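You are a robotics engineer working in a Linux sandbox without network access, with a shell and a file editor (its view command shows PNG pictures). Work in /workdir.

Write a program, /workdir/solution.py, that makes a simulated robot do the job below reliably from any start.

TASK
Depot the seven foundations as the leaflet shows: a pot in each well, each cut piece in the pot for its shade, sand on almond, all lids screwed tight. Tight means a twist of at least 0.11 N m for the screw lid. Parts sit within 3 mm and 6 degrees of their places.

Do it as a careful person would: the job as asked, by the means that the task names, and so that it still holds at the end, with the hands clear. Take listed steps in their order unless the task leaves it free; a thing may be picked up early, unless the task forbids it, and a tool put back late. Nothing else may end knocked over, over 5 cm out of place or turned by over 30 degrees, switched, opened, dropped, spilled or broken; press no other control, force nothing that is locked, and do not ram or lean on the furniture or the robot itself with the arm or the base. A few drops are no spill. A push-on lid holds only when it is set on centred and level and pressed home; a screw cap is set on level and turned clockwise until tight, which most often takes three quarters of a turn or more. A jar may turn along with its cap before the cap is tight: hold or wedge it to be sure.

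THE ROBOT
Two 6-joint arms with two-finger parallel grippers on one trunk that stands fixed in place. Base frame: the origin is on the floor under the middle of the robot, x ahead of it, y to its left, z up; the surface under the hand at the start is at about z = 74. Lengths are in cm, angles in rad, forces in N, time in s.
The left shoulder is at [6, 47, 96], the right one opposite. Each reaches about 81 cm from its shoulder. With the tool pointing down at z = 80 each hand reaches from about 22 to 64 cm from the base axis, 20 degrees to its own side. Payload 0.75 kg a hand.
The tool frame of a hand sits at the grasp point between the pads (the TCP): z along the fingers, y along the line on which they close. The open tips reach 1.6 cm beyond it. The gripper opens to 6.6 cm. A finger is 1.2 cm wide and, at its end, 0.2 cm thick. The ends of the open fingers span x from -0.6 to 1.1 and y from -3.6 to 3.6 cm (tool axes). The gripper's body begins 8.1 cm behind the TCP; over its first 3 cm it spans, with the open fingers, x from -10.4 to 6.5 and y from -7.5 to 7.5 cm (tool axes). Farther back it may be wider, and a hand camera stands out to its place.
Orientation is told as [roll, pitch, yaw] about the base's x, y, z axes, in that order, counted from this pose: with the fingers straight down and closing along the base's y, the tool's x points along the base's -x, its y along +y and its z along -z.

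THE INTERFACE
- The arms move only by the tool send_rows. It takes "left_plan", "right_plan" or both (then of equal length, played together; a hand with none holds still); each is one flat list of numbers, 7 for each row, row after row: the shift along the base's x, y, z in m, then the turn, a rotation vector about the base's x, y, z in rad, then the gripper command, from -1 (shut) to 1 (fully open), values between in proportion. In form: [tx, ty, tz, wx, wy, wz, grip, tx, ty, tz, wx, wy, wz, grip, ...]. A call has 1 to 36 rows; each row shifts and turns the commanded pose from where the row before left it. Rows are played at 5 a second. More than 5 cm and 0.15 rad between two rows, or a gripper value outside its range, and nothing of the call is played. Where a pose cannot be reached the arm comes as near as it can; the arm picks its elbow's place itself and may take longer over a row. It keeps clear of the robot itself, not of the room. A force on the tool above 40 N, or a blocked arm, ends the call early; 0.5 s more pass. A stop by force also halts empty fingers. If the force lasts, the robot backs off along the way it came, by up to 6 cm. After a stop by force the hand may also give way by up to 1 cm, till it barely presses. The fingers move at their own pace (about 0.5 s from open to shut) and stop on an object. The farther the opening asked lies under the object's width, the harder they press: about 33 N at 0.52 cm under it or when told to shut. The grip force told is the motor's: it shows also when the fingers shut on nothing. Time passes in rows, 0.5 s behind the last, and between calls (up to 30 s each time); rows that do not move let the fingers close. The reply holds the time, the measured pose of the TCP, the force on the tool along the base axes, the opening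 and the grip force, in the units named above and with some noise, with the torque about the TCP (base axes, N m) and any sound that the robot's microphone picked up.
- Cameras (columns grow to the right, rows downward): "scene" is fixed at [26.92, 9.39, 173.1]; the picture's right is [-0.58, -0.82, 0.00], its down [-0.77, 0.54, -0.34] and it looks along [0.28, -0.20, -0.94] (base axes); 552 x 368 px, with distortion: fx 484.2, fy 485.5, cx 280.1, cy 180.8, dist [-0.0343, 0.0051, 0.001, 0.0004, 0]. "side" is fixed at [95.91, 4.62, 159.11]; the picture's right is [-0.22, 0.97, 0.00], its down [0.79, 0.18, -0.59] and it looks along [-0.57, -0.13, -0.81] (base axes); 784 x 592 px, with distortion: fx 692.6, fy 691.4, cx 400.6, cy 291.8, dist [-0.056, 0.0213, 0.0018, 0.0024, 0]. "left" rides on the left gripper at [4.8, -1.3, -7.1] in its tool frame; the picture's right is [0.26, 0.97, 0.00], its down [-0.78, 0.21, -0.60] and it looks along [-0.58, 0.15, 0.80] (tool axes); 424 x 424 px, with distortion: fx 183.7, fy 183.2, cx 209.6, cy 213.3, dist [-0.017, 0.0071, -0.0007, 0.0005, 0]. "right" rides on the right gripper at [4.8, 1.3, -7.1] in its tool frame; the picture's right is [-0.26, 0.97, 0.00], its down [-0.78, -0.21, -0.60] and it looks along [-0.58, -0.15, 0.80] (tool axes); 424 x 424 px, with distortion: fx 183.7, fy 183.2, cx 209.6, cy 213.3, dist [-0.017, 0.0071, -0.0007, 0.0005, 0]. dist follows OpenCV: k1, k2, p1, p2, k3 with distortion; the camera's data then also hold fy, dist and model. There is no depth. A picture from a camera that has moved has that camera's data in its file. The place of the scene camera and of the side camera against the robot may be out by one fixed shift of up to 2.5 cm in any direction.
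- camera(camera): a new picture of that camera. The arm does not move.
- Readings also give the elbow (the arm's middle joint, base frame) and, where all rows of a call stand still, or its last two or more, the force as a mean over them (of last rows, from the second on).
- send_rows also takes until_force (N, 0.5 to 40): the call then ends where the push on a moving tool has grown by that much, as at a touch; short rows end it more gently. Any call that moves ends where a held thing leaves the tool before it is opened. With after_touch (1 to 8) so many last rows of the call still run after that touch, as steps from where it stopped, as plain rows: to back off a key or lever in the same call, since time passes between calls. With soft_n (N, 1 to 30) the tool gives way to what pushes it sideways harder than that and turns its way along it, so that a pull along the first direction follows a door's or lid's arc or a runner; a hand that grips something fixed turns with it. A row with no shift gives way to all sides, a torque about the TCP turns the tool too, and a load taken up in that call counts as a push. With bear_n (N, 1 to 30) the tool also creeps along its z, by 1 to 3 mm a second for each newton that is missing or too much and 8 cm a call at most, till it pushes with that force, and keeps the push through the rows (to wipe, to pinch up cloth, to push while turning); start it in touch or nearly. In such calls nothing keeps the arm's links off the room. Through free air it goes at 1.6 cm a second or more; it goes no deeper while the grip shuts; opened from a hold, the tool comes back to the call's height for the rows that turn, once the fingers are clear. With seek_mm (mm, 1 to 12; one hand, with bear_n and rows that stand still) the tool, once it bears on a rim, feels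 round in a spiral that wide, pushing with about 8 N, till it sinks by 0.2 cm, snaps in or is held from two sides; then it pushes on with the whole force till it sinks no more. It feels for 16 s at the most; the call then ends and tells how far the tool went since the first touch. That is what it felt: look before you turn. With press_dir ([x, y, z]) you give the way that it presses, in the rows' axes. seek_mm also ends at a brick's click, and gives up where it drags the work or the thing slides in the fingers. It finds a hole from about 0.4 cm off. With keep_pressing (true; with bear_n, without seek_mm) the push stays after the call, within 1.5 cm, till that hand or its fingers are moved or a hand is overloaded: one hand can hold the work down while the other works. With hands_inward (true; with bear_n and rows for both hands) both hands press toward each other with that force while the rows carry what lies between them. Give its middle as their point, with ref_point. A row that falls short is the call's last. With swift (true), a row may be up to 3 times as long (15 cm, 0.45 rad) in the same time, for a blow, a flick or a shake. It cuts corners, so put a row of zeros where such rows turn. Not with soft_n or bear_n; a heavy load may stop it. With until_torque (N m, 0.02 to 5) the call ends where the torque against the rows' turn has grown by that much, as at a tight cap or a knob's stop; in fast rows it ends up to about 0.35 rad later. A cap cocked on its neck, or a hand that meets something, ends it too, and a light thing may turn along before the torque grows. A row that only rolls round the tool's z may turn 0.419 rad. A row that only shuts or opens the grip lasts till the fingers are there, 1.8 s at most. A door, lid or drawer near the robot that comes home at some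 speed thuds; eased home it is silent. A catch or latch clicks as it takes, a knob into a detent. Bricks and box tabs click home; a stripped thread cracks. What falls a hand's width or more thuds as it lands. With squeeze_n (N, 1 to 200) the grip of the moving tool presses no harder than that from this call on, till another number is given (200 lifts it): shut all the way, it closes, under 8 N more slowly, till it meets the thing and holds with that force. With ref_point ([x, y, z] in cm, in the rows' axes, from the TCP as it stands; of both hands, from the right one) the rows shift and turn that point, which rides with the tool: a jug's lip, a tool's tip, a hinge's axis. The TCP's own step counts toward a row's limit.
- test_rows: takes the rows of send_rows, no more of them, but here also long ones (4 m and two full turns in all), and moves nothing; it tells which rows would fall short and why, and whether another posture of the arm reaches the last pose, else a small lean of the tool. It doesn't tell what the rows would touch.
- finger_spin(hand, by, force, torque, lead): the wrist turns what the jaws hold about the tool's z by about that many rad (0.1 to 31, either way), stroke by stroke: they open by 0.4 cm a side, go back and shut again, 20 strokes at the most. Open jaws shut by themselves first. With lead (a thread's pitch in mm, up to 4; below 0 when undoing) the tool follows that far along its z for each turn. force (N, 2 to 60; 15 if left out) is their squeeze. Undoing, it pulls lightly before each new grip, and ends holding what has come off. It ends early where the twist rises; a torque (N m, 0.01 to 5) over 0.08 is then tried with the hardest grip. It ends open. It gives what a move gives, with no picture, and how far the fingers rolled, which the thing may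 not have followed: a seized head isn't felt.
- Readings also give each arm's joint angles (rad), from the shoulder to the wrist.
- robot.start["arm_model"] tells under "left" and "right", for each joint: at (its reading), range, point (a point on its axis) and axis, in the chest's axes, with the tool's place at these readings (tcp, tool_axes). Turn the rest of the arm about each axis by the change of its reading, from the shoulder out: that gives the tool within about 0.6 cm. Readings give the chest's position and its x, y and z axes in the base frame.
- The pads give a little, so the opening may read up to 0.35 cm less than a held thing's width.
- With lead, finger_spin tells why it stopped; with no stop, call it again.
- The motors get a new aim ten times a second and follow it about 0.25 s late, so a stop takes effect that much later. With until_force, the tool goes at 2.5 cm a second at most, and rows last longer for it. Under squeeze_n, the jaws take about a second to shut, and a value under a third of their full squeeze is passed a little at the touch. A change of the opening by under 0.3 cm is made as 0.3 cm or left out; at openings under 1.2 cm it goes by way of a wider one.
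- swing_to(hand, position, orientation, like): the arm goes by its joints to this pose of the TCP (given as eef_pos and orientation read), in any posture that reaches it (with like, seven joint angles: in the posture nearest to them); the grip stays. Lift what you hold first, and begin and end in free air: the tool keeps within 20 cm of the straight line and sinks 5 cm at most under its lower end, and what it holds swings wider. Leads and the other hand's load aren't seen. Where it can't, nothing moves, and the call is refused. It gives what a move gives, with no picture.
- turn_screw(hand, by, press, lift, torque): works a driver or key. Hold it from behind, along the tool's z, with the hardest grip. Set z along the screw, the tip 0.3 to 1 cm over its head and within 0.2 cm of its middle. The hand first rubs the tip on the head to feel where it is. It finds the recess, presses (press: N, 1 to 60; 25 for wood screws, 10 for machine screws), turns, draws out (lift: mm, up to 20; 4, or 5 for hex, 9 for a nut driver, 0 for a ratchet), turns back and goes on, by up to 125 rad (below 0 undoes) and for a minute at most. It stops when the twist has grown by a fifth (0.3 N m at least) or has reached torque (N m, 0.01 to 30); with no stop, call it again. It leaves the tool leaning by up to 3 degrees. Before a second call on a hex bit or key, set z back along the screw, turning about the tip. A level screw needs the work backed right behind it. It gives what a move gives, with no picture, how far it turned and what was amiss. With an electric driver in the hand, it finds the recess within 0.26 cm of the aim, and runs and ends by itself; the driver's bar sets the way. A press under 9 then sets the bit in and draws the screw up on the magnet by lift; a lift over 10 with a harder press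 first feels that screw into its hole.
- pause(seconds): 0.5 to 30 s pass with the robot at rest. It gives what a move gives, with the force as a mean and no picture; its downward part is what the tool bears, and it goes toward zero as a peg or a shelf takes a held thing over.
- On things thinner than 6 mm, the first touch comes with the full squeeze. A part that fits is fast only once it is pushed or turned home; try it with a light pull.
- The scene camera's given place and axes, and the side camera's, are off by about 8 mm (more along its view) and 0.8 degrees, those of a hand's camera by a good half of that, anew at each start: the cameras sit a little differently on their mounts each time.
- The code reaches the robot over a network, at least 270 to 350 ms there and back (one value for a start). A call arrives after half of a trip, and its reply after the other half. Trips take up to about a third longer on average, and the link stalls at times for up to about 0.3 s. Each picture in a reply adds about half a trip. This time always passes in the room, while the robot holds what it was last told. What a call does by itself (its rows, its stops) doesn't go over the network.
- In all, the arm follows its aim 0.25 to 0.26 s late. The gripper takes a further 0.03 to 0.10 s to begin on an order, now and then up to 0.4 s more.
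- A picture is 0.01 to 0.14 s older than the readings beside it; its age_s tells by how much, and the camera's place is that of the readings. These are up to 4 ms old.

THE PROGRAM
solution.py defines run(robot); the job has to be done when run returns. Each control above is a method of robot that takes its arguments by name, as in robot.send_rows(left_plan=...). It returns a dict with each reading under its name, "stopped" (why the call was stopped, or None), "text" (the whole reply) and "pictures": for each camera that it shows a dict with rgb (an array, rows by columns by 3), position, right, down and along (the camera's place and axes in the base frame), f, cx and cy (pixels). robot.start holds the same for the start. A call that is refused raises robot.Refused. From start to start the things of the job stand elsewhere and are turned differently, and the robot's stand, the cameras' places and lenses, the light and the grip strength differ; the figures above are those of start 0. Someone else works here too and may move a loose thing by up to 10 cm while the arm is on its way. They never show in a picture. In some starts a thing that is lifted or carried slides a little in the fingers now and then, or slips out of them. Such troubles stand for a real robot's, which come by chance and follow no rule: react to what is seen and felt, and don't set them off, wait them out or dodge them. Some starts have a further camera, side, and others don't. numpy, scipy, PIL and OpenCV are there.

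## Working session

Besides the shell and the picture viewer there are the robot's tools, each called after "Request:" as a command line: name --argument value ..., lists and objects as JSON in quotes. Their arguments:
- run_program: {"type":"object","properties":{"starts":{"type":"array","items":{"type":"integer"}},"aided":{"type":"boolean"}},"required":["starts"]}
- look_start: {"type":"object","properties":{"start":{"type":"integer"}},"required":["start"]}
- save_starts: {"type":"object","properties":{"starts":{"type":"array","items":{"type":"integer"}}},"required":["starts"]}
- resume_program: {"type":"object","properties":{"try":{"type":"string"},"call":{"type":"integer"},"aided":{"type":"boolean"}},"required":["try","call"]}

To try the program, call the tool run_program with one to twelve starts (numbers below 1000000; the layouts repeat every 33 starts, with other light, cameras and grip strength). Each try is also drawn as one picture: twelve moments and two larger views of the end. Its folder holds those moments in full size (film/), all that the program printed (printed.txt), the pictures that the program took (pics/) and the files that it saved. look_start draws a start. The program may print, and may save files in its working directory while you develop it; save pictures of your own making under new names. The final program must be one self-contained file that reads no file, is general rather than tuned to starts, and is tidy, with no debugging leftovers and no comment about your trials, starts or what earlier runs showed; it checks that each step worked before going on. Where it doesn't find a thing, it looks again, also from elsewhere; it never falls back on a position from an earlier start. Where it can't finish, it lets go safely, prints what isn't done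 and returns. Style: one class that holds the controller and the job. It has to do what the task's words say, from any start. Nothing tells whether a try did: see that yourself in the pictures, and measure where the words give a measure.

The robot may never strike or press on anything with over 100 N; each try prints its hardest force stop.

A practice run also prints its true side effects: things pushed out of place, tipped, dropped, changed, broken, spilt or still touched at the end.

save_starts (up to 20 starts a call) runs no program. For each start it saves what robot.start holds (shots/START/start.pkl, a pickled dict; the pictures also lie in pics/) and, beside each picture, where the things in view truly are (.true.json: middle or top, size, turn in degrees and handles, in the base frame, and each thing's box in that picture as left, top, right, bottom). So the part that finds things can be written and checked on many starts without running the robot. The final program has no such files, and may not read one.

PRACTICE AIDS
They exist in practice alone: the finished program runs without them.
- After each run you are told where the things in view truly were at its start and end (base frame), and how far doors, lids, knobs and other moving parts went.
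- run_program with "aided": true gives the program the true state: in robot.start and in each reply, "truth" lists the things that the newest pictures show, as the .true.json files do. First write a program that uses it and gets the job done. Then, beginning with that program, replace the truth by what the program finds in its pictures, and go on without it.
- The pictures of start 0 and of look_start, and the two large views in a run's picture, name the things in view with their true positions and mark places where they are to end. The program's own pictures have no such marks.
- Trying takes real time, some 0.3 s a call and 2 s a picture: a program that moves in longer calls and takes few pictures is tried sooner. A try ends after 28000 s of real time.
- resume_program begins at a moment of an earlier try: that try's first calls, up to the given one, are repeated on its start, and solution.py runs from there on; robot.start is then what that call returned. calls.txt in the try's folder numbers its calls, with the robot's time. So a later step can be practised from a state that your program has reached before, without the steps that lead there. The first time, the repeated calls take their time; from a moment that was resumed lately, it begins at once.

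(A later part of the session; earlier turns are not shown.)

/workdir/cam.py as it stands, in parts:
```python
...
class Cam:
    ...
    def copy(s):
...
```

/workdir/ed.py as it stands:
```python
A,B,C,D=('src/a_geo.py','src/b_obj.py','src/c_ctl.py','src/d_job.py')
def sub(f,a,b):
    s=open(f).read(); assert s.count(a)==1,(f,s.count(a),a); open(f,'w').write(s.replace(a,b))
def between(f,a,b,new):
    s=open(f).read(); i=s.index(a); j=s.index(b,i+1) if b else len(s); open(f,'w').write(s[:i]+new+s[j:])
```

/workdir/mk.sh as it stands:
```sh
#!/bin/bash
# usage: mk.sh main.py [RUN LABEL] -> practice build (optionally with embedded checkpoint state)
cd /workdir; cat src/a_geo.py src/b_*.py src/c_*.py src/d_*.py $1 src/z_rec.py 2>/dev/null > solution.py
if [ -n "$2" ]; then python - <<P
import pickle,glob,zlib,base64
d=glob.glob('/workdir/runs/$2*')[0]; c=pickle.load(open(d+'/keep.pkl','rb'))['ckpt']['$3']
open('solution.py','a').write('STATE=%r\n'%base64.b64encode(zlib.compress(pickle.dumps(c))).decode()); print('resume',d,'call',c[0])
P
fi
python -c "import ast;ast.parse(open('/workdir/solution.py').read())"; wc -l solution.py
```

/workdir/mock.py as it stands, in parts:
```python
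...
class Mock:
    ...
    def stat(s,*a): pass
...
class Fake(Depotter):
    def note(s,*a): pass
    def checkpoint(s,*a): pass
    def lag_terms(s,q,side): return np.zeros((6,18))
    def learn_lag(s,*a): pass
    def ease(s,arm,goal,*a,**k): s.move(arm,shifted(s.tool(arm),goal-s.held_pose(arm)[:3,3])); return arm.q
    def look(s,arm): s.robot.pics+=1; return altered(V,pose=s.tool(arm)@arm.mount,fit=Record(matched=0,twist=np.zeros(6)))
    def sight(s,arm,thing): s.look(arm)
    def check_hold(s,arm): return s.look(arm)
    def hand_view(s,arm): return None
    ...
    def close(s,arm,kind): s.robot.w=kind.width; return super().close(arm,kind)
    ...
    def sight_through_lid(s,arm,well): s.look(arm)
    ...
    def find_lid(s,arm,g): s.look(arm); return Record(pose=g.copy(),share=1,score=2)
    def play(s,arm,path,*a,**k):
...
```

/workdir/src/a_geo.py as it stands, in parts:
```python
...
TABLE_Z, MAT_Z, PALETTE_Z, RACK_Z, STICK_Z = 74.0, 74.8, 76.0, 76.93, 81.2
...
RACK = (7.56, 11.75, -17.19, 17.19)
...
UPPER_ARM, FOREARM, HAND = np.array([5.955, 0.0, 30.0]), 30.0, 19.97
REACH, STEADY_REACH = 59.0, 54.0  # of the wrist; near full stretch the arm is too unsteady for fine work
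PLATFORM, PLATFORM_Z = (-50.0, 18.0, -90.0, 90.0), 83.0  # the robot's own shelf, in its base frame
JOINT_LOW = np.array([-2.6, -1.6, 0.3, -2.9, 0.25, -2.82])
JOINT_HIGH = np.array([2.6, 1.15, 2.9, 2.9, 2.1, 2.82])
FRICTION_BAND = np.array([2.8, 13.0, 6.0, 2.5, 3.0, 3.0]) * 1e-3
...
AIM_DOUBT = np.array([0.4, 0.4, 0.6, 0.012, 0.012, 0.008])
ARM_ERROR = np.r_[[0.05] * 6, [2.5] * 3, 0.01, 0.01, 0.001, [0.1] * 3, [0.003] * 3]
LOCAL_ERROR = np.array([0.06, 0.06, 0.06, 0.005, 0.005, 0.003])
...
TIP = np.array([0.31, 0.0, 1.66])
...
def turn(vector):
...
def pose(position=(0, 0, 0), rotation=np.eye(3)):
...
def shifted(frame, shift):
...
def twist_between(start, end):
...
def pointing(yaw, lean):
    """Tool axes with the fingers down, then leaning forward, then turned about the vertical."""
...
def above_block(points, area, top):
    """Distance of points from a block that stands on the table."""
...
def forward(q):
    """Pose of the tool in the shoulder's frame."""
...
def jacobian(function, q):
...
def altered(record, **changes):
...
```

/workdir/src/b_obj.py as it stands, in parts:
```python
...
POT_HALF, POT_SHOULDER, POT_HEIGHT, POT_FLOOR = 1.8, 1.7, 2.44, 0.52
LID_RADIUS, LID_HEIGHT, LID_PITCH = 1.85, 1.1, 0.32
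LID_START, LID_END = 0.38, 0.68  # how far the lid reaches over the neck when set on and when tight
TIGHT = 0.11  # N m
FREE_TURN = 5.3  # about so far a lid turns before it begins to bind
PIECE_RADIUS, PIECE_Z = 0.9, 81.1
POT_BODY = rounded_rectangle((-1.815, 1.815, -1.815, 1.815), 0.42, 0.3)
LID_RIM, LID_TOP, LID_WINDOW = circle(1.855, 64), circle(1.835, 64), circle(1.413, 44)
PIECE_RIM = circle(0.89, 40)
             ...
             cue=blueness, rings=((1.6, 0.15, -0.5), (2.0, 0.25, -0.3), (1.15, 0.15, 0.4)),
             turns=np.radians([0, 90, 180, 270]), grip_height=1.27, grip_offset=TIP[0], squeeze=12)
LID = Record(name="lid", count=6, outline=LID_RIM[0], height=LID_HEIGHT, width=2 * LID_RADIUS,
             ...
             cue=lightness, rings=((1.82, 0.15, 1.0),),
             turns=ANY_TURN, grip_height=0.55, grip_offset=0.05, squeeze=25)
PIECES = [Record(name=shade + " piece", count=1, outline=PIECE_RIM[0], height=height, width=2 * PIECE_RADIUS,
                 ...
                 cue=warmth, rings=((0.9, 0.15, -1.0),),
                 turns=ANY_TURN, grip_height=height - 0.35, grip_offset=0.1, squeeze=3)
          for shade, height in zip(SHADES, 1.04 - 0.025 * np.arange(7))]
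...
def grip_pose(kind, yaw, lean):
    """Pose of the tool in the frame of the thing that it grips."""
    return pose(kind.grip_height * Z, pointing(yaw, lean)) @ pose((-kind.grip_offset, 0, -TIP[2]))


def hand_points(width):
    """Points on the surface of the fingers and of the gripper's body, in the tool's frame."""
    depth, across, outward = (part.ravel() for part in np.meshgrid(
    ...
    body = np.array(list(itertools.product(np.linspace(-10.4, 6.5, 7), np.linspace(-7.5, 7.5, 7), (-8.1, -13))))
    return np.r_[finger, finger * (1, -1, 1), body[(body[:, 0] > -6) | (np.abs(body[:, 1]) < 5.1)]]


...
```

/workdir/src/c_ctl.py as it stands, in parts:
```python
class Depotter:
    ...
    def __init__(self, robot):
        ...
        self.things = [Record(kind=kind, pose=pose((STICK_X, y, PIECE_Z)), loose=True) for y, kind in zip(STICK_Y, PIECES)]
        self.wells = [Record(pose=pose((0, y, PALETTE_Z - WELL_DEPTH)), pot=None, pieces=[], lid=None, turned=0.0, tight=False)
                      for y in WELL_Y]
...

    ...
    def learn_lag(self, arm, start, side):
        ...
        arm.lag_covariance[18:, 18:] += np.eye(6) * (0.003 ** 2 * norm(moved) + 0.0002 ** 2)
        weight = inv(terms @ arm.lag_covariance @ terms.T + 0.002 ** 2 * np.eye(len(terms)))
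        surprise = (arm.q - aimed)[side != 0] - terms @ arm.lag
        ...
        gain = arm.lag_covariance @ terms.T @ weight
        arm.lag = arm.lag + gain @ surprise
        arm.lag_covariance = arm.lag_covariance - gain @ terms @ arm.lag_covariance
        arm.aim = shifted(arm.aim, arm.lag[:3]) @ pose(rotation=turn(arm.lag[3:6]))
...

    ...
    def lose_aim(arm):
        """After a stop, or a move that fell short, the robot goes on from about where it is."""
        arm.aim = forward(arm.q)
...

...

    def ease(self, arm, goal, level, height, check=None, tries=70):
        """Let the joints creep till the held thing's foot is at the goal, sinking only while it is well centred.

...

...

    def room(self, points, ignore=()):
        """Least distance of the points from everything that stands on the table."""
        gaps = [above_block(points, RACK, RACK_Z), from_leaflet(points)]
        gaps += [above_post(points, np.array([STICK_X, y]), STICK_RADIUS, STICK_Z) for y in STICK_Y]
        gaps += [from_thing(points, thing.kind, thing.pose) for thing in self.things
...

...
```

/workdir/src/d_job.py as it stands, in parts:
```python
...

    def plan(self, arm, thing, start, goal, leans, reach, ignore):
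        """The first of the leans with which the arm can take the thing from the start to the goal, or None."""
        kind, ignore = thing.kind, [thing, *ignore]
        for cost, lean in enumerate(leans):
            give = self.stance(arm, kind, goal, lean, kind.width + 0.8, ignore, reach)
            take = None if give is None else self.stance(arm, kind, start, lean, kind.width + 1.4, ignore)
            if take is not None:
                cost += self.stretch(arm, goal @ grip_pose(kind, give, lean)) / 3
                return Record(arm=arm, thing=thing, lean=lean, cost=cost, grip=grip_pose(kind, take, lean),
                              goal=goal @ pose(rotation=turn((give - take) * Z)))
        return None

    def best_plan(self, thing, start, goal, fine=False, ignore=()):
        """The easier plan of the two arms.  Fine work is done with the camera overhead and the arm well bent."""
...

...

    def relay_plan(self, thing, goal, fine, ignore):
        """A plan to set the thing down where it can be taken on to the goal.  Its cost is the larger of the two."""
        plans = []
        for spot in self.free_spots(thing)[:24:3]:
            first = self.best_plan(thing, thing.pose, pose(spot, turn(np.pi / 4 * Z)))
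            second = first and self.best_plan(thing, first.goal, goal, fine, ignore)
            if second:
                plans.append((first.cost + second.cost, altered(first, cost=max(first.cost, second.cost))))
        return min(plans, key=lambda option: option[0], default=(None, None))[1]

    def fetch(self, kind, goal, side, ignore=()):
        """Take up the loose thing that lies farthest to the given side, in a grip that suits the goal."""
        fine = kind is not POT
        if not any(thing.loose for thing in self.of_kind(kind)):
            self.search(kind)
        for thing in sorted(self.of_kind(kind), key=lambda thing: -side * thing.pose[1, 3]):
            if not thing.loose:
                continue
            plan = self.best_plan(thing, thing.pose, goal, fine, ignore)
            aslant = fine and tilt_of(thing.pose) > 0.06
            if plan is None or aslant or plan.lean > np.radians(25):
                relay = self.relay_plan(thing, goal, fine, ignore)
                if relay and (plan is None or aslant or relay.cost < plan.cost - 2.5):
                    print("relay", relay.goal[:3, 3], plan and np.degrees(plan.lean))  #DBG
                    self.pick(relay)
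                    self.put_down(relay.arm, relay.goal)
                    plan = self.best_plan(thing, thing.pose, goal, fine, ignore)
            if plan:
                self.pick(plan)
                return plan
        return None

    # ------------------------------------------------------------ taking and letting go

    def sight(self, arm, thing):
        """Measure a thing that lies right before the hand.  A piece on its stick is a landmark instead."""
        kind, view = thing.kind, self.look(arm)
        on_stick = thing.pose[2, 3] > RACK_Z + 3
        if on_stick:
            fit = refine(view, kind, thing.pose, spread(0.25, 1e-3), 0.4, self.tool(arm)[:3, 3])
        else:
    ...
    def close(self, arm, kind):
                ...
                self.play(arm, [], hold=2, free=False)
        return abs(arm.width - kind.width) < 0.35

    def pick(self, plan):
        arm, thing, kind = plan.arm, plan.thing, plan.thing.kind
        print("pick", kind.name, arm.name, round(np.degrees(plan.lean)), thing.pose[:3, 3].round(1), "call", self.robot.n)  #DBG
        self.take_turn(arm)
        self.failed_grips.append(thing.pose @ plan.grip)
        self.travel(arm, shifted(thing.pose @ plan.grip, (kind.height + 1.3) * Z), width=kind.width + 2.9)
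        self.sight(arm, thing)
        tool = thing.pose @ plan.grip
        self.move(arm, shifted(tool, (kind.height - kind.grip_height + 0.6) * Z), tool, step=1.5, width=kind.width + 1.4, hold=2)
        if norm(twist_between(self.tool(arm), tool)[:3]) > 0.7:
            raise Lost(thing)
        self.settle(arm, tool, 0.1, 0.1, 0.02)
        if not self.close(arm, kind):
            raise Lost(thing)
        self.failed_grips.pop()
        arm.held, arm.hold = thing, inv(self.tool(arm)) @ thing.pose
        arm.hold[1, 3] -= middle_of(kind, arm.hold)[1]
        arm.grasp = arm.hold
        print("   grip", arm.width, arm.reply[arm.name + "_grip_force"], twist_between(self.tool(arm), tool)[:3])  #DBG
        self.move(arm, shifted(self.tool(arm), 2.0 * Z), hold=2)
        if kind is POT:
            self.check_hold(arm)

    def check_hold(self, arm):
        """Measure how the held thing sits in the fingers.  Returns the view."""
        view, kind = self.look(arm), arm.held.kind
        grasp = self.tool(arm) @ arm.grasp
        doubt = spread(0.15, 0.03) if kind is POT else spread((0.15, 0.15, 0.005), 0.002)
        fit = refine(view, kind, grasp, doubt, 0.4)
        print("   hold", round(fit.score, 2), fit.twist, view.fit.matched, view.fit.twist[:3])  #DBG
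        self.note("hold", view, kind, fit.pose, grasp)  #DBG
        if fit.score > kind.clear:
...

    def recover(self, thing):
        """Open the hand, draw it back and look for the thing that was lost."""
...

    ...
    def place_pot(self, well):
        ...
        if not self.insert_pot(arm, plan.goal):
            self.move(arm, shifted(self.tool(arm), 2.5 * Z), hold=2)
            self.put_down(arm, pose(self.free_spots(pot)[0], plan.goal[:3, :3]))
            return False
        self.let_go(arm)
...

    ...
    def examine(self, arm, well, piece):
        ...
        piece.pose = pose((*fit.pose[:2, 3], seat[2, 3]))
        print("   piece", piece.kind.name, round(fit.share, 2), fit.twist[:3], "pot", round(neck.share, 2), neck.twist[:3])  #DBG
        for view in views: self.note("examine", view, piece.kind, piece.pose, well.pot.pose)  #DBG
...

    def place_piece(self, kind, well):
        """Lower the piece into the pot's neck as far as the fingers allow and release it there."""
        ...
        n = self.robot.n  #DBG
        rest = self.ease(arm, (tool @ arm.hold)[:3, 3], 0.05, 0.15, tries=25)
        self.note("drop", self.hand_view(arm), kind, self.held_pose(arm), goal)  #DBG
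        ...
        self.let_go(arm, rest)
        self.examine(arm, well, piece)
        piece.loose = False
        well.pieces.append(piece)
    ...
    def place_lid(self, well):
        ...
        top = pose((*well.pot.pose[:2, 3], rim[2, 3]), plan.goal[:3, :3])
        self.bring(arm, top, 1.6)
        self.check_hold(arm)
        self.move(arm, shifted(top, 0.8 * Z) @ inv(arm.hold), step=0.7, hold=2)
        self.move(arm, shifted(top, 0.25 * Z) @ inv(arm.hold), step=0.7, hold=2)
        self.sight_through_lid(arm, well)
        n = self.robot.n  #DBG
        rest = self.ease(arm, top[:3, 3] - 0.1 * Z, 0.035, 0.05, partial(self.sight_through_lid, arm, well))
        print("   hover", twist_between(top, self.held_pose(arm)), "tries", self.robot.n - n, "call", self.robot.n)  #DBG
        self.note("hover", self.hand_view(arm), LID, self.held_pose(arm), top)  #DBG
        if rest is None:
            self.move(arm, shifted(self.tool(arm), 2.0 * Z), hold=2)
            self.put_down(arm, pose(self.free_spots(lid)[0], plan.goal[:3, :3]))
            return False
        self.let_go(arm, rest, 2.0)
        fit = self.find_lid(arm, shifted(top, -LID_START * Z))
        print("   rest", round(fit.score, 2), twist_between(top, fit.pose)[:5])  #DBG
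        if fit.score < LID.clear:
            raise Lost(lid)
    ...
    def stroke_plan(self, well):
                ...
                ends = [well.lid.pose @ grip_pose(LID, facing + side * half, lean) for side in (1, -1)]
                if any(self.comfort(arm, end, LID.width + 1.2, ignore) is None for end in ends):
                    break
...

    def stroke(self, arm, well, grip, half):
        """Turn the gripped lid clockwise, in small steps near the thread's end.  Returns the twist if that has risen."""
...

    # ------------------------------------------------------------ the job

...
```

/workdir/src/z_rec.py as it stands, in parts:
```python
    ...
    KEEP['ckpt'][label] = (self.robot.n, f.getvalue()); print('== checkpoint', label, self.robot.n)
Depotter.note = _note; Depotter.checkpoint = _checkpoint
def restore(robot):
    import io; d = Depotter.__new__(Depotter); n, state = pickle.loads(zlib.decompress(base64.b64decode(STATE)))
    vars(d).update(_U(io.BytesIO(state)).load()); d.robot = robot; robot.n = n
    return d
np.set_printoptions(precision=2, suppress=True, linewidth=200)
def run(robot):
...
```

View /workdir/v/a.png

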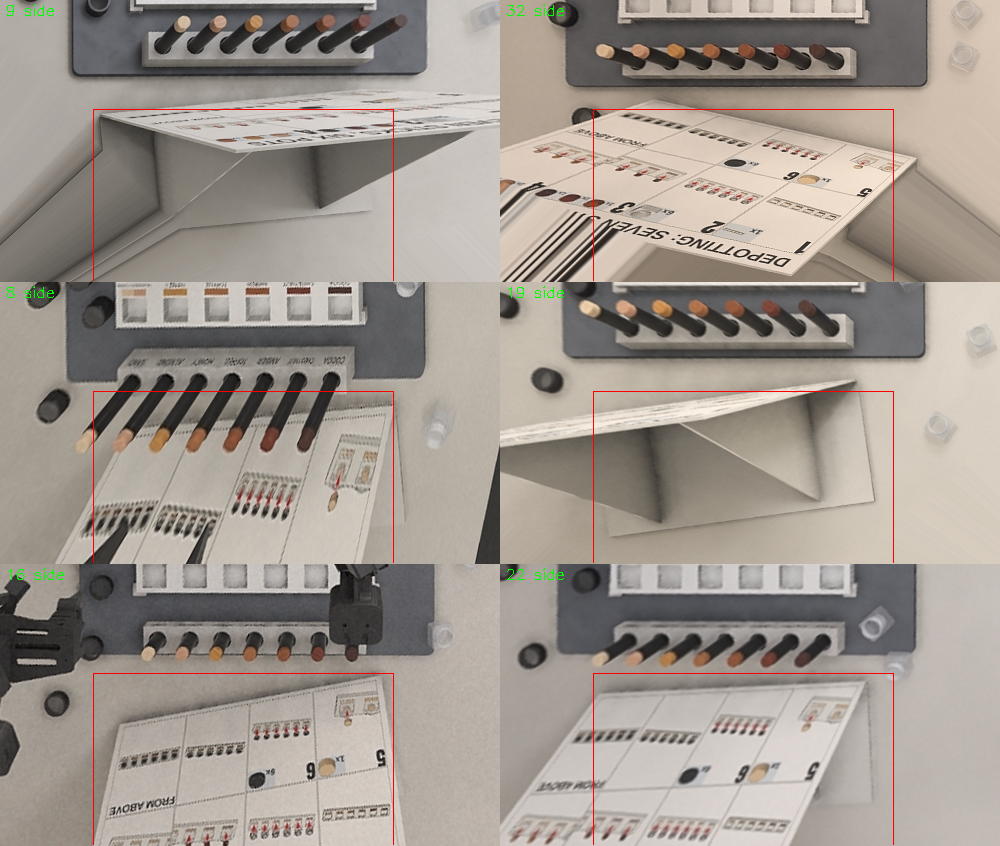

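```bash
cd /workdir && cp -r src src_bak4
cat > p1.py <<'E'
from ed import *
# ---- lag filter
between(C,'        weight = inv(terms @ arm.lag_covariance','        arm.lag = arm.lag + gain @ surprise','''        noise = (0.002 ** 2 * np.eye(6) + by_aim @ AIM_JITTER @ by_aim.T)[side != 0][:, side != 0]
        surprise = (arm.q - aimed)[side != 0] - terms @ arm.lag
        size = surprise @ np.linalg.solve(terms @ arm.lag_covariance @ terms.T + noise, surprise)
        self.robot.stat("lag", arm.name, size, side, surprise, norm(moved))  #DBG
        if size > 60: print("      SHORT", round(size), surprise, side, "call", self.robot.n)  #DBG
        lost = np.diag(np.r_[2 * AIM_DOUBT, np.zeros(18)] ** 2) * (size > 60)
        arm.lag_covariance += lost
        gain = arm.lag_covariance @ terms.T @ inv(terms @ arm.lag_covariance @ terms.T + noise)
''')
sub(C,'arm.lag_covariance = arm.lag_covariance - gain @ terms @ arm.lag_covariance','arm.lag_covariance = arm.lag_covariance - gain @ terms @ arm.lag_covariance + lost')
sub(C,'"""After a stop, or a move that fell short, the robot goes on from about where it is."""','"""After a stop the robot goes on from about where it is."""')
sub(A,'ARM_ERROR = ','AIM_JITTER = np.diag([0.04, 0.04, 0.04, 0.0015, 0.0015, 0.0015]) ** 2\nARM_ERROR = ')
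sub(A,'REACH, STEADY_REACH = 59.0, 54.0  # of the wrist; near full stretch the arm is too unsteady for fine work',
      'REACH, FIRM_REACH, STEADY_REACH = 59.0, 56.5, 54.0  # of the wrist; near full stretch the arm is unsteady')
sub(A,'JOINT_HIGH = np.array([2.6, 1.15,','JOINT_HIGH = np.array([2.6, 1.17,')
# ---- ease
between(C,'    def ease(self','    def room(self','''    def reach_step(self, arm, miss):
        """The turns of the forearm and the wrist that shift what is held sideways, and that of the shoulder for its height."""
        effect = jacobian(lambda q: self.tool(arm, q) @ arm.hold, arm.q)
        return np.linalg.solve(effect[:2, 3:5], miss[:2]), miss[2] / effect[2, 1]

    def ease(self, arm, goal, level, height, tries, check=None):
        """Let the joints creep till the held thing's foot is at the goal, sinking only while it is well centred.

        The wrist centres it and the shoulder, pushed a little harder each time, sets its height.  Once it is
        there, check may measure anew.  Returns the joints at which the arm then rests, or None.
        """
        rest, push = arm.q.copy(), 0.0

        def miss():
            return goal - self.held_pose(arm)[:3, 3]

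        def arrived():
            return norm(miss()[:2]) < level and abs(miss()[2]) < height

        for count in range(tries):
            self.robot.stat("ease", arm.name, miss(), arm.q, push)  #DBG
            if arrived() and check and count >= 8:
                check()
            if arrived() and count >= (8 if check else 2):
                return rest
            if norm(miss()) > 1:
                break
            step, sink = self.reach_step(arm, miss())
            wanted = abs(miss()[2]) > 0.7 * height and (miss()[2] > 0 or norm(miss()[:2]) < max(1.5 * level, -miss()[2] - 0.15))
            if wanted:
                push = np.sign(sink) * (max(np.sign(sink) * push, 0.7 * arm.lag[13]) + 0.0004 + 0.12 * abs(sink))
            rest[3:5] += 0.3 * step
            lead = np.r_[0, push if wanted else push / 2, 0, np.clip(0.6 * step, -0.002, 0.002), 0]
            self.play(arm, [rest + lead], free=False, lead=False)
            push, rest[1] = push - (arm.q[1] - rest[1]), arm.q[1]
        return None

''')
between(C,'        gaps = [above_block(points, RACK, RACK_Z), from_leaflet(points)]','        gaps += [above_post','''        beside = [4.5 - norm(points - thing.pose[:3, 3], axis=1) for thing in ignore if thing]
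        gaps = [above_block(points, RACK, RACK_Z), np.max([from_leaflet(points), *beside], 0)]
''')
sub(C,'"""Least distance of the points from everything that stands on the table."""','"""Least distance of the points from all that stands on the table.  The leaflet is never close beside a thing."""')
# ---- grips
sub(B,'    return pose(kind.grip_height * Z, pointing(yaw, lean)) @ pose((-kind.grip_offset, 0, -TIP[2]))','    return pose(kind.grip_height * Z, pointing(yaw, lean)) @ pose((-0.25 - 0.35 * np.sin(lean), 0, -TIP[2]))')
sub(B,' grip_offset=TIP[0],',''); sub(B,' grip_offset=0.05,',''); sub(B,' grip_offset=0.1,','')
sub(B,'    return np.r_[finger, finger * (1, -1, 1), body[','    camera = np.array([[6.5, y, -6.8] for y in (-3, 0, 3)])\n    return np.r_[finger, finger * (1, -1, 1), camera, body[')
sub(B,'''"""Points on the surface of the fingers and of the gripper's body, in the tool's frame."""''','''"""Points on the surface of the fingers, the camera and the gripper's body, in the tool's frame."""''')
between(D,'    def plan(self','    def best_plan','''    def plan(self, arm, thing, start, goal, leans, reach, ignore):
        """The first of the leans with which the arm can take the thing from the start to the goal, or None."""
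        kind, ignore = thing.kind, [thing, *ignore]
        for cost, lean in enumerate(leans):
            give = self.stance(arm, kind, goal, lean, kind.width + 0.8, ignore, reach)
            take = None if give is None else self.stance(arm, kind, start, lean, kind.width + 1.4, ignore)
            if take is not None:
                cost += self.stretch(arm, goal @ grip_pose(kind, give, lean)) / 3
                return Record(arm=arm, thing=thing, lean=lean, yaw=take, cost=cost, skew=np.eye(4), relay=False,
                              goal=goal @ pose(rotation=turn((give - take) * Z)))
        return None

''')
between(D,'    def relay_plan','    # ------------------------------------------------------------ taking','''    def relay_plan(self, thing, goal, fine, ignore):
        """A plan to set the thing down where it can be taken on to the goal.  Its cost is the larger of the two.

        A pot that cannot be gripped squarely is gripped askew; the closing fingers turn it.
        """
        plans = []
        for skew in (pose(rotation=turn(angle * Z)) for angle in ((0, 0.35, -0.35) if thing.kind is POT else (0,))):
            for spot in self.free_spots(thing)[:24:3]:
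                first = self.best_plan(thing, thing.pose @ skew, pose(spot, turn(np.pi / 4 * Z)))
                second = first and self.best_plan(thing, first.goal, goal, fine, ignore)
                if second:
                    plans.append((first.cost + second.cost, altered(first, cost=max(first.cost, second.cost), skew=skew, relay=True)))
            if plans:
                return min(plans, key=lambda option: option[0])[1]
        return None

    def choose(self, thing, goal, ignore):
        """The direct plan, unless it is much easier to set the thing down on the way and grip it anew."""
        fine = thing.kind is not POT
        plan = self.best_plan(thing, thing.pose, goal, fine, ignore)
        aslant = fine and tilt_of(thing.pose) > 0.06
        if plan is None or aslant or plan.lean > np.radians(25):
            relay = self.relay_plan(thing, goal, fine, ignore)
            if relay and (plan is None or aslant or relay.cost < plan.cost - 2.5):
                print("relay", relay.goal[:3, 3], plan and np.degrees(plan.lean), relay.skew[1, 0])  #DBG
                return relay
        return plan

    def fetch(self, kind, goal, side, ignore=()):
        """Take up the loose thing that lies farthest to the given side, in a grip that suits the goal."""
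        if not any(thing.loose for thing in self.of_kind(kind)):
            self.search(kind)
        for thing in sorted(self.of_kind(kind), key=lambda thing: -side * thing.pose[1, 3]):
            for _ in range(5 * thing.loose):
                plan = self.choose(thing, goal, ignore)
                if plan is None:
                    break
                if self.pick(plan):
                    if not plan.relay:
                        return plan
                    self.put_down(plan.arm, plan.goal)
        return None

''')
sub(D,'        return abs(arm.width - kind.width) < 0.35','        return -0.3 < arm.width - kind.width < 0.12')
between(D,'    def pick(self','    def check_hold','''    def pick(self, plan):
        """Grip the thing and lift it.  Returns False if, seen from near by, it calls for another plan."""
        arm, thing, kind = plan.arm, plan.thing, plan.thing.kind
        print("pick", kind.name, arm.name, round(np.degrees(plan.lean)), thing.pose[:3, 3].round(1), "call", self.robot.n)  #DBG
        grip, tilt = plan.skew @ grip_pose(kind, plan.yaw, plan.lean), tilt_of(thing.pose)
        self.take_turn(arm)
        self.travel(arm, shifted(thing.pose @ grip, (kind.height + 1.3) * Z), width=kind.width + 2.9)
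        self.sight(arm, thing)
        tool = thing.pose @ grip
        if tilt_of(thing.pose) > tilt + 0.1 or self.comfort(arm, tool, kind.width + 1.4, [thing], REACH + 0.4) is None:
            print("   replan")  #DBG
            return False
        self.failed_grips.append(tool)
        self.move(arm, shifted(tool, (kind.height - kind.grip_height + 0.6) * Z), tool, step=1.5, width=kind.width + 1.4, hold=2)
        if norm(twist_between(self.tool(arm), tool)[:3]) > 0.7:
            raise Lost(thing)
        self.settle(arm, tool, 0.1, 0.1, 0.02)
        closed = self.close(arm, kind)
        print("   grip", arm.width, arm.reply[arm.name + "_grip_force"], twist_between(self.tool(arm), tool)[:3])  #DBG
        if not closed:
            raise Lost(thing)
        self.failed_grips.pop()
        arm.held, arm.hold = thing, inv(self.tool(arm)) @ thing.pose @ plan.skew
        arm.hold[1, 3] -= middle_of(kind, arm.hold)[1]
        arm.grasp = arm.hold
        self.move(arm, shifted(self.tool(arm), 2.0 * Z), hold=2)
        if kind is POT:
            self.check_hold(arm)
        return True

''')
sub(D,'''    def recover(self, thing):''','''    def set_aside(self, plan):
        """Put the held thing down on the nearest free place of the mat that this grip can reach."""
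        arm, thing = plan.arm, plan.thing
        self.move(arm, shifted(self.tool(arm), 2.0 * Z), hold=2)
        for spot in sorted(self.free_spots(thing), key=lambda spot: norm(spot - self.tool(arm)[:3, 3])):
            yaw = self.stance(arm, thing.kind, pose(spot), plan.lean, thing.kind.width + 0.8, [thing])
            if yaw is not None:
                return self.put_down(arm, pose(spot, turn((yaw - plan.yaw) * Z)))
        raise Lost(thing)

    def recover(self, thing):''')
sub(D,'''            self.move(arm, shifted(self.tool(arm), 2.5 * Z), hold=2)
            self.put_down(arm, pose(self.free_spots(pot)[0], plan.goal[:3, :3]))
''','''            self.set_aside(plan)
''')
# ---- pieces
sub(D,'''    def place_piece(self, kind, well):''','''    def slide(self, arm, well, piece, shift):
        """Slide a piece in its pot, with the shut fingertips resting lightly on its top."""
        ignore, top = [well.pot, piece, *well.pieces], piece.pose[2, 3] + piece.kind.height
        stances = ((self.stance(arm, piece.kind, piece.pose, lean, 0, ignore, FIRM_REACH), lean) for lean in -UPRIGHT)
        yaw, lean = next((stance for stance in stances if stance[0] is not None), (None, None))
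        if yaw is None:
            return
        fingers = hand_points(0) @ pointing(yaw, lean).T
        lowest = fingers[:, 2].min()
        inside = fingers[fingers[:, 2] < lowest + well.pose[2, 3] + POT_HEIGHT - top + 0.1]
        middle = (inside.min(0) + inside.max(0))[:2] / 2
        touch = pose((*(well.pot.pose[:2, 3] - middle - shift[:2] / 2), top - lowest), pointing(yaw, lean))
        arm.hold = inv(touch) @ pose((*well.pot.pose[:2, 3], top))
        self.travel(arm, shifted(touch, 2.0 * Z), width=0)
        self.look(arm)
        self.move(arm, shifted(touch, 1.1 * Z), step=0.7, hold=2)
        self.settle(arm, shifted(touch, 1.0 * Z), 0.06, 0.2, 0.03)
        self.move(arm, shifted(touch, 0.4 * Z), step=0.5, hold=2)
        pressed = self.joints(arm, shifted(touch, -0.2 * Z))
        self.move(arm, shifted(touch, -0.2 * Z), step=0.3, hold=1, free=False)
        goal = self.held_pose(arm)[:3, 3] + shift
        print("      touch", round(np.degrees(lean)), twist_between(touch, self.tool(arm))[:3], arm.reply[arm.name + "_ft_force"], "shift", shift)  #DBG
        for _ in range(10):
            miss = goal - self.held_pose(arm)[:3, 3]
            if miss @ shift < 0.04 * norm(shift):
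                break
            pressed[3:5] += 0.6 * self.reach_step(arm, miss)[0]
            self.play(arm, [pressed], free=False)
        print("      slid", _, goal - self.held_pose(arm)[:3, 3], arm.reply[arm.name + "_ft_force"], "call", self.robot.n)  #DBG
        self.move(arm, shifted(self.tool(arm), 2.0 * Z), step=1.0, hold=2)

    def centre(self, arm, well, piece):
        """Check that the piece lies in its pot, and slide it to the middle if it lies well off."""
        above = self.tool(arm)
        for _ in range(4):
            fit = self.examine(arm, well, piece)
            shift = (well.pot.pose - piece.pose)[:3, 3] * (1, 1, 0)
            if norm(shift) < CENTRED or _ == 3:
                return fit
            self.slide(arm, well, piece, shift)
            self.travel(arm, above, width=piece.kind.width + 0.7)

    def place_piece(self, kind, well):''')
sub(B,'PIECE_RADIUS, PIECE_Z = 0.9, 81.1\n','PIECE_RADIUS, PIECE_Z = 0.9, 81.1\nCENTRED = 0.12  # a piece that lies farther than this from the middle of its pot is slid there\n')
sub(D,'0.05, 0.15, tries=25)','0.05, 0.15, 25)')
sub(D,'        self.examine(arm, well, piece)\n        piece.loose = False','        self.centre(arm, well, piece)\n        piece.loose = False')
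# ---- lids
between(D,'        self.bring(arm, top, 1.6)','        self.let_go(arm, rest, 2.0)','''        self.bring(arm, top, 1.6)
        for _ in range(3):
            self.check_hold(arm)
            self.move(arm, shifted(top, 0.8 * Z) @ inv(arm.hold), step=0.7, hold=2)
            self.move(arm, shifted(top, 0.3 * Z) @ inv(arm.hold), step=0.7, hold=2)
            self.sight_through_lid(arm, well)
            n = self.robot.n  #DBG
            rest = self.ease(arm, top[:3, 3] - 0.11 * Z, 0.035, 0.065, 80, partial(self.sight_through_lid, arm, well))
            print("   hover", twist_between(top, self.held_pose(arm)), "tries", self.robot.n - n, "call", self.robot.n)  #DBG
            if rest is not None:
                break
            self.move(arm, shifted(top, 1.6 * Z) @ inv(arm.hold), hold=2)
        else:
            self.set_aside(plan)
            return False
        self.note("hover", self.hand_view(arm), LID, self.held_pose(arm), top)  #DBG
''')
sub(D,'self.comfort(arm, end, LID.width + 1.2, ignore) is None','self.comfort(arm, end, LID.width + 1.2, ignore, FIRM_REACH) is None')
between(D,'    def stroke(self','    # ------------------------------------------------------------ the job','''    def stroke(self, arm, well, angle):
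        """Press the gripped lid down and turn it clockwise by the angle, in small steps near the thread's end.

        Returns the angle turned, which is less if the lid has become tight.
        """
        lid, turned = well.lid, 0.0
        arm.hold = inv(self.tool(arm)) @ lid.pose
        arm.hold[1, 3] -= middle_of(LID, arm.hold)[1]
        while turned < angle - 0.05 and not well.tight:
            step = min(angle - turned, np.clip(FREE_TURN - well.turned, 0.15, 0.9))
            lid.pose[2, 3] = well.pose[2, 3] + POT_HEIGHT - min(LID_START + LID_PITCH * (well.turned + step) / (2 * np.pi), LID_END)
            axis = np.r_[well.pose[:2, 3], lid.pose[2, 3] - 0.3]
            yaws = -np.linspace(turned, turned + step, int(step / 0.12) + 3)[1:]
            self.play(arm, [self.joints(arm, pose(axis, turn(yaw * Z)) @ inv(arm.hold)) for yaw in yaws],
                      hold=1, free=False, until_torque=0.3)
            turned, well.turned = turned + step, well.turned + step
            well.twists.append(abs(np.dot(arm.reply[arm.name + "_moment"], forward(arm.q)[:3, 2]) / forward(arm.q)[2, 2]))
            error = self.held_pose(arm)[:3, 3] - axis - 0.3 * Z
            print(f"      {well.turned:.2f}:{well.twists[-1]:.2f}", error, np.round(arm.reply[arm.name + "_ft_force"]), arm.width)  #DBG
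            if arm.reply["stopped"] or norm(error) > 0.5 or arm.width < LID.width - 0.4:
                well.tight = "torque" in (arm.reply["stopped"] or "") and well.turned > FREE_TURN
                break
            well.tight = well.twists[-1] > 2 * TIGHT or min(well.twists[-3:]) > 1.5 * TIGHT
        return turned

    def release(self, arm, well):
        """Let the pot stand free in its well before the fingers open, so that it does not jump."""
        goal = np.r_[well.pose[:2, 3], min(self.held_pose(arm)[2, 3], well.lid.pose[2, 3])]
        n = self.robot.n  #DBG
        rest = self.ease(arm, goal, 0.06, 0.1, 20)
        print("      release", self.robot.n - n, self.held_pose(arm)[:3, 3] - goal)  #DBG
        self.play(arm, [arm.q if rest is None else rest], width=LID.width + 1.2, hold=1, free=False, lead=False)

    def tighten(self, well):
        """Turn the lid, stroke by stroke, until the twist is well over that asked for."""
        plan = self.stroke_plan(well)
        if not plan:
            return False
        arm, lid = plan.arm, well.lid
        print("   strokes", arm.name, round(np.degrees(plan.lean)), round(plan.half, 2), "call", self.robot.n)  #DBG

        def grip(yaw, height=0.0):
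            return shifted(lid.pose, height * Z) @ grip_pose(LID, plan.facing + yaw, plan.lean)

        self.take_turn(arm)
        self.travel(arm, grip(plan.half, 1.6), width=LID.width + 1.2)
        while True:
            fit = self.find_lid(arm, lid.pose)
            print("      lid", round(fit.score, 2), twist_between(lid.pose, fit.pose)[:5], self.offsets(well))  #DBG
            if fit.score > LID.clear:
                lid.pose[:2, 3] = well.pose[:2, 3] + np.clip(fit.pose[:2, 3] - well.pose[:2, 3], -0.07, 0.07)
            self.move(arm, grip(plan.half), hold=2)
            self.settle(arm, grip(plan.half), 0.06, 0.12, 0.02)
            if not self.close(arm, LID):
                raise Lost(None)
            yaw = plan.half - self.stroke(arm, well, 2 * plan.half)
            self.release(arm, well)
            if well.tight or well.turned > 2 * FREE_TURN:
                break
            self.play(arm, [self.joints(arm, grip(angle, 0.3)) for angle in np.arange(yaw, plan.half, 0.14)]
                      + [self.joints(arm, grip(plan.half, 0.3))], hold=2)
        self.move(arm, shifted(self.tool(arm), 2.0 * Z), hold=2)
        self.travel(arm, grip(0, 2.2))
        fit = self.find_lid(arm, lid.pose)
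        gap = fit.pose[2, 3] - (well.pose[2, 3] + POT_HEIGHT - LID_END)
        print("   screwed", round(fit.score, 2), round(gap, 2), well.tight, self.offsets(well), "call", self.robot.n)  #DBG
        well.tight = well.tight and gap < 0.2
        return well.tight

''')
sub(C,'lid=None, turned=0.0, tight=False)','lid=None, turned=0.0, twists=[0.0], tight=False)')
sub('src/z_rec.py','Depotter.note = _note;','''def _offsets(self, well):
    tr = self.robot.truth
    if not tr: return ''
    c = well.pose[:2, 3] - self.left.base[:2, 3] + self.left.shoulder[:2]; out = []
    pot = [t for t in tr if 'pot' in t['name'] and norm(np.array(t['centre'][:2]) - c) < 3]
    for p in well.pieces:
        pc = [t for t in tr if p.kind.name in t['name']]
        out.append('%d,%d' % tuple(np.round(10 * (np.array(pc[0]['centre'][:2]) - pot[0]['centre'][:2]))) + ('t%d' % pc[0]['tilt'] if pc[0]['tilt'] else '') if pc and pot else '-')
    return 'TRUE ' + '/'.join(out)
Depotter.offsets = _offsets
Depotter.note = _note;''')
sub('src/z_rec.py','d.robot = robot; robot.n = n\n','d.robot = robot; robot.n = n\n    for w in d.wells: vars(w).setdefault("twists", [0.0])\n')
sub('mock.py','    def checkpoint(s,*a): pass\n','    def checkpoint(s,*a): pass\n    def offsets(s,*a): return ""\n')
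sub('mock.py',"def ease(s,arm,goal,*a,**k): s.move(arm,shifted(s.tool(arm),goal-s.held_pose(arm)[:3,3]))","def ease(s,arm,goal,*a,**k): s.move(arm,shifted(s.tool(arm),goal-s.held_pose(arm)[:3,3]))")
E
python p1.py && time python mock.py 55 2>&1 | grep -v "^      \|^   " | cut -c1-150 | head -70
```

```text
#### start 55 [ 53.  -15.5   0. ]
pick pot right 0 [-14.9  -3.5  74.8] call 0
pick pot right 0 [-10.4  11.2  74.7] call 13
pick pot right 0 [-17.   18.3  74.4] call 25
relay [-12.3  15.   74.8] None 0.0
pick pot left 27 [ 7.4 22.6 74.7] call 37
pick pot right 0 [-12.3  15.   74.8] call 46
relay [-12.3  15.   74.8] None -0.34289780745545134
pick pot left 54 [14.  26.  74.4] call 59
pick pot right 15 [-12.3  15.   74.8] call 69
pick pot left 36 [-6.9 36.1 74. ] call 82
relay [-12.3  13.5  74.8] None 0.0
pick cocoa piece right 45 [ 9.6 15.  81.1] call 95
pick cocoa piece left -28 [-12.3  13.5  74.8] call 104
pick chestnut piece right -37 [ 9.6 10.  81.1] call 118
pick amber piece right -28 [ 9.6  5.  81.1] call 133
pick toffee piece right -28 [ 9.6  0.  81.1] call 145
pick honey piece right -28 [ 9.6 -5.  81.1] call 160
pick almond piece right -28 [  9.6 -10.   81.1] call 173
pick sand piece right -28 [  9.6 -15.   81.1] call 186
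pick lid left -40 [-10.7   2.8  74.8] call 199
relay [-12.3  13.5  74.8] -28.0 0.0
pick lid right 6 [-15.9 -21.6  74.4] call 262
pick lid right -28 [-12.3  13.5  74.8] call 273
pick lid right -28 [  0.9 -22.7  74.8] call 327
CLOSE 0.01 [  1.74 -22.91  76.73] move pick
pick lid right -28 [ -4.8 -24.2  74.9] call 374
pick lid right -28 [ 13.3 -31.9  73.9] call 411
pick lid right -28 [ -0.6 -36.5  74. ] call 447
[(True, 1, True, True), (True, 1, True, True), (True, 1, True, True), (True, 1, True, True), (True, 1, True, True), (True, 2, True, True)]
#### calls 484 pics 127 s 1021.4 cpu 44
real	0m44.913s
user	0m44.991s
sys	0m0.060s
```

```bash
cd /workdir && cat > e20.py <<'E'


TAIL = 2
CENTRED = 0.06
def main(robot, keep):
    d = restore(robot)
    for well in d.wells:
        if not well.pieces: continue
        piece = well.pieces[-1]; frame = shifted(well.pose, (POT_HEIGHT + 3) * Z)
        plan = d.best_plan(piece, frame, frame, True, [well.pot, *well.pieces]); arm = plan.arm
        d.take_turn(arm); d.travel(arm, frame @ grip_pose(piece.kind, plan.yaw, plan.lean), width=2.5)
        print('centre', arm.name)
        d.centre(arm, well, piece)
    d.checkpoint("pieces")
    for well in d.wells:
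        if well.pieces and d.attempt(d.place_lid, well):
            d.attempt(d.tighten, well)
    print([(bool(well.pot), len(well.pieces), bool(well.lid), bool(well.tight)) for well in d.wells])
E
sed -i 's/"pot", round(neck.share, 2), neck.twist\[:3\])  #DBG/"pot", round(neck.share, 2), neck.twist[:3], self.offsets(altered(well, pieces=[p for p in well.pieces if p is not piece] + [piece])))  #DBG/' src/d_job.py && ./mk.sh e20.py 029_start104 pieces
```

```text
resume /workdir/runs/029_start104 call 410
1675 solution.py
```

Request:
resume_program --try "029_start104" --call 410 --aided true

```text
start 104: the program ran to its end; ended at 2153 s after 791 calls; force stops 0; side effects: none; picture: runs/030_start104/film.png
truly, at the start (base frame, cm): square pot middle [29.4, 14.8, 75.2], turned 28.0 degrees; square pot middle [65.0, 21.5, 75.2], turned -38.0 degrees; square pot middle [45.6, 23.5, 75.2], turned 85.0 degrees; square pot middle [49.8, 15.2, 76.0], turned 129.0 degrees; square pot middle [30.8, -2.0, 75.6], turned 40.0 degrees; square pot middle [43.7, 16.2, 76.0], turned -18.0 degrees; cut cocoa piece middle [57.6, 4.5, 81.6], turned -90.0 degrees; cut chestnut piece middle [57.6, -0.5, 81.5], turned -90.0 degrees; cut amber piece middle [57.6, -5.5, 81.5], turned -90.0 degrees; cut toffee piece middle [57.6, -10.5, 81.5], turned -90.0 degrees; cut honey piece middle [57.6, -15.5, 81.5], turned -90.0 degrees; cut almond piece middle [57.6, -20.5, 81.5], turned -90.0 degrees; cut sand piece middle [57.6, -25.5, 81.5], turned -90.0 degrees; screw lid middle [49.0, -48.2, 74.5], turned -155.0 degrees; screw lid middle [48.7, -38.3, 75.3], turned 88.0 degrees; screw lid middle [43.2, -34.8, 75.3], turned -90.0 degrees
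truly, at the end (base frame, cm): square pot middle [47.9, -19.9, 76.4], turned -2.0 degrees; square pot middle [48.0, -1.0, 76.4], turned -91.0 degrees; square pot middle [48.0, 5.3, 76.4], turned -92.0 degrees; square pot middle [48.0, -13.6, 76.4], turned 89.0 degrees; square pot middle [47.9, -26.2, 76.4], turned -2.0 degrees; square pot middle [48.0, -7.3, 76.4], turned -1.0 degrees; cut cocoa piece middle [47.9, 5.4, 76.2], turned -92.0 degrees; cut chestnut piece middle [47.9, -0.9, 76.2], turned -84.0 degrees; cut amber piece middle [47.7, -7.5, 76.2], turned -120.0 degrees; cut toffee piece middle [48.0, -13.6, 76.2], turned 147.0 degrees; cut honey piece middle [48.0, -19.9, 76.2], turned 149.0 degrees; cut almond piece middle [47.9, -26.3, 76.2], turned 69.0 degrees; cut sand piece middle [47.9, -26.2, 77.1], turned 99.0 degrees; screw lid middle [47.9, -26.2, 77.5], turned -65.0 degrees; screw lid middle [47.9, -19.9, 77.5], turned 178.0 degrees; screw lid middle [48.0, -13.6, 77.5], turned 110.0 degrees
[(True, 1, True, True), (True, 1, True, True), (True, 1, True, True), (True, 1, True, True), (True, 1, True, True), (True, 2, True, True)]
```

```bash
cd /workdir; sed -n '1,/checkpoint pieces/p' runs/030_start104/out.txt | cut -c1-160
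```

```text
centre left
   piece cocoa piece 0.95 [0.02 0.   0.  ] pot 0.68 [ 0.03 -0.02 -0.02] TRUE 0,0
centre right
   piece chestnut piece 0.88 [ 0.04  0.   -0.  ] pot 0.57 [ 0.03 -0.01  0.01] TRUE 0,0
centre right
   piece amber piece 0.79 [ 0.05 -0.01 -0.  ] pot 0.48 [ 0.03  0.03 -0.  ] TRUE 0,0
centre right
   piece toffee piece 0.84 [ 0.08 -0.06 -0.  ] pot 0.7 [0.03 0.01 0.01] TRUE 1,-1
      touch 0 [0.11 0.1  0.18] [-1.7, -0.7, 4.8] shift [-0.08  0.06 -0.  ]
      slid 5 [-0.    0.04  0.03] [-4.5, -4.2, 4.2] call 452
   piece toffee piece 0.85 [ 0.21  0.1  -0.  ] pot 0.61 [-0.04  0.02 -0.01] TRUE 2,1
      touch 0 [0.15 0.12 0.15] [-0.3, -0.2, 7.0] shift [-0.21 -0.1  -0.  ]
      slid 2 [-0.05  0.04 -0.01] [-5.6, -3.0, 6.7] call 466
   piece toffee piece 0.92 [ 0.02 -0.01  0.  ] pot 0.67 [-0.04 -0.    0.  ] TRUE 0,0
centre right
   piece honey piece 0.8 [-0.05 -0.07  0.  ] pot 0.7 [0.03 0.05 0.02] TRUE -1,0
      touch 0 [0.15 0.13 0.18] [1.3, 0.7, 6.8] shift [ 0.05  0.07 -0.  ]
      slid 3 [0.01 0.04 0.  ] [-5.6, -4.1, 8.2] call 488
   piece honey piece 0.87 [0.05 0.01 0.  ] pot 0.7 [0.05 0.08 0.02] TRUE 0,1
centre right
   piece sand piece 1.0 [-0.1   0.13 -0.  ] pot 0.61 [0.04 0.01 0.  ] TRUE -1,0/-1,1
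      touch 0 [0.14 0.05 0.12] [-6.8, -2.1, 7.5] shift [ 0.1  -0.13 -0.  ]
      slid 5 [ 0.   -0.02  0.02] [0.6, 1.1, 8.5] call 511
   piece sand piece 0.97 [ 0.04  0.09 -0.  ] pot 0.64 [ 0.02 -0.03  0.  ] TRUE 0,0/0,1
      touch 0 [0.08 0.05 0.13] [-1.1, -1.6, 6.3] shift [-0.04 -0.09 -0.  ]
      slid 3 [-0.02 -0.03  0.01] [-4.1, -0.7, 6.2] call 526
   piece sand piece 0.97 [-0.02 -0.01 -0.  ] pot 0.55 [ 0.02 -0.03  0.01] TRUE 0,-1/-1,0
== checkpoint pieces 533
```

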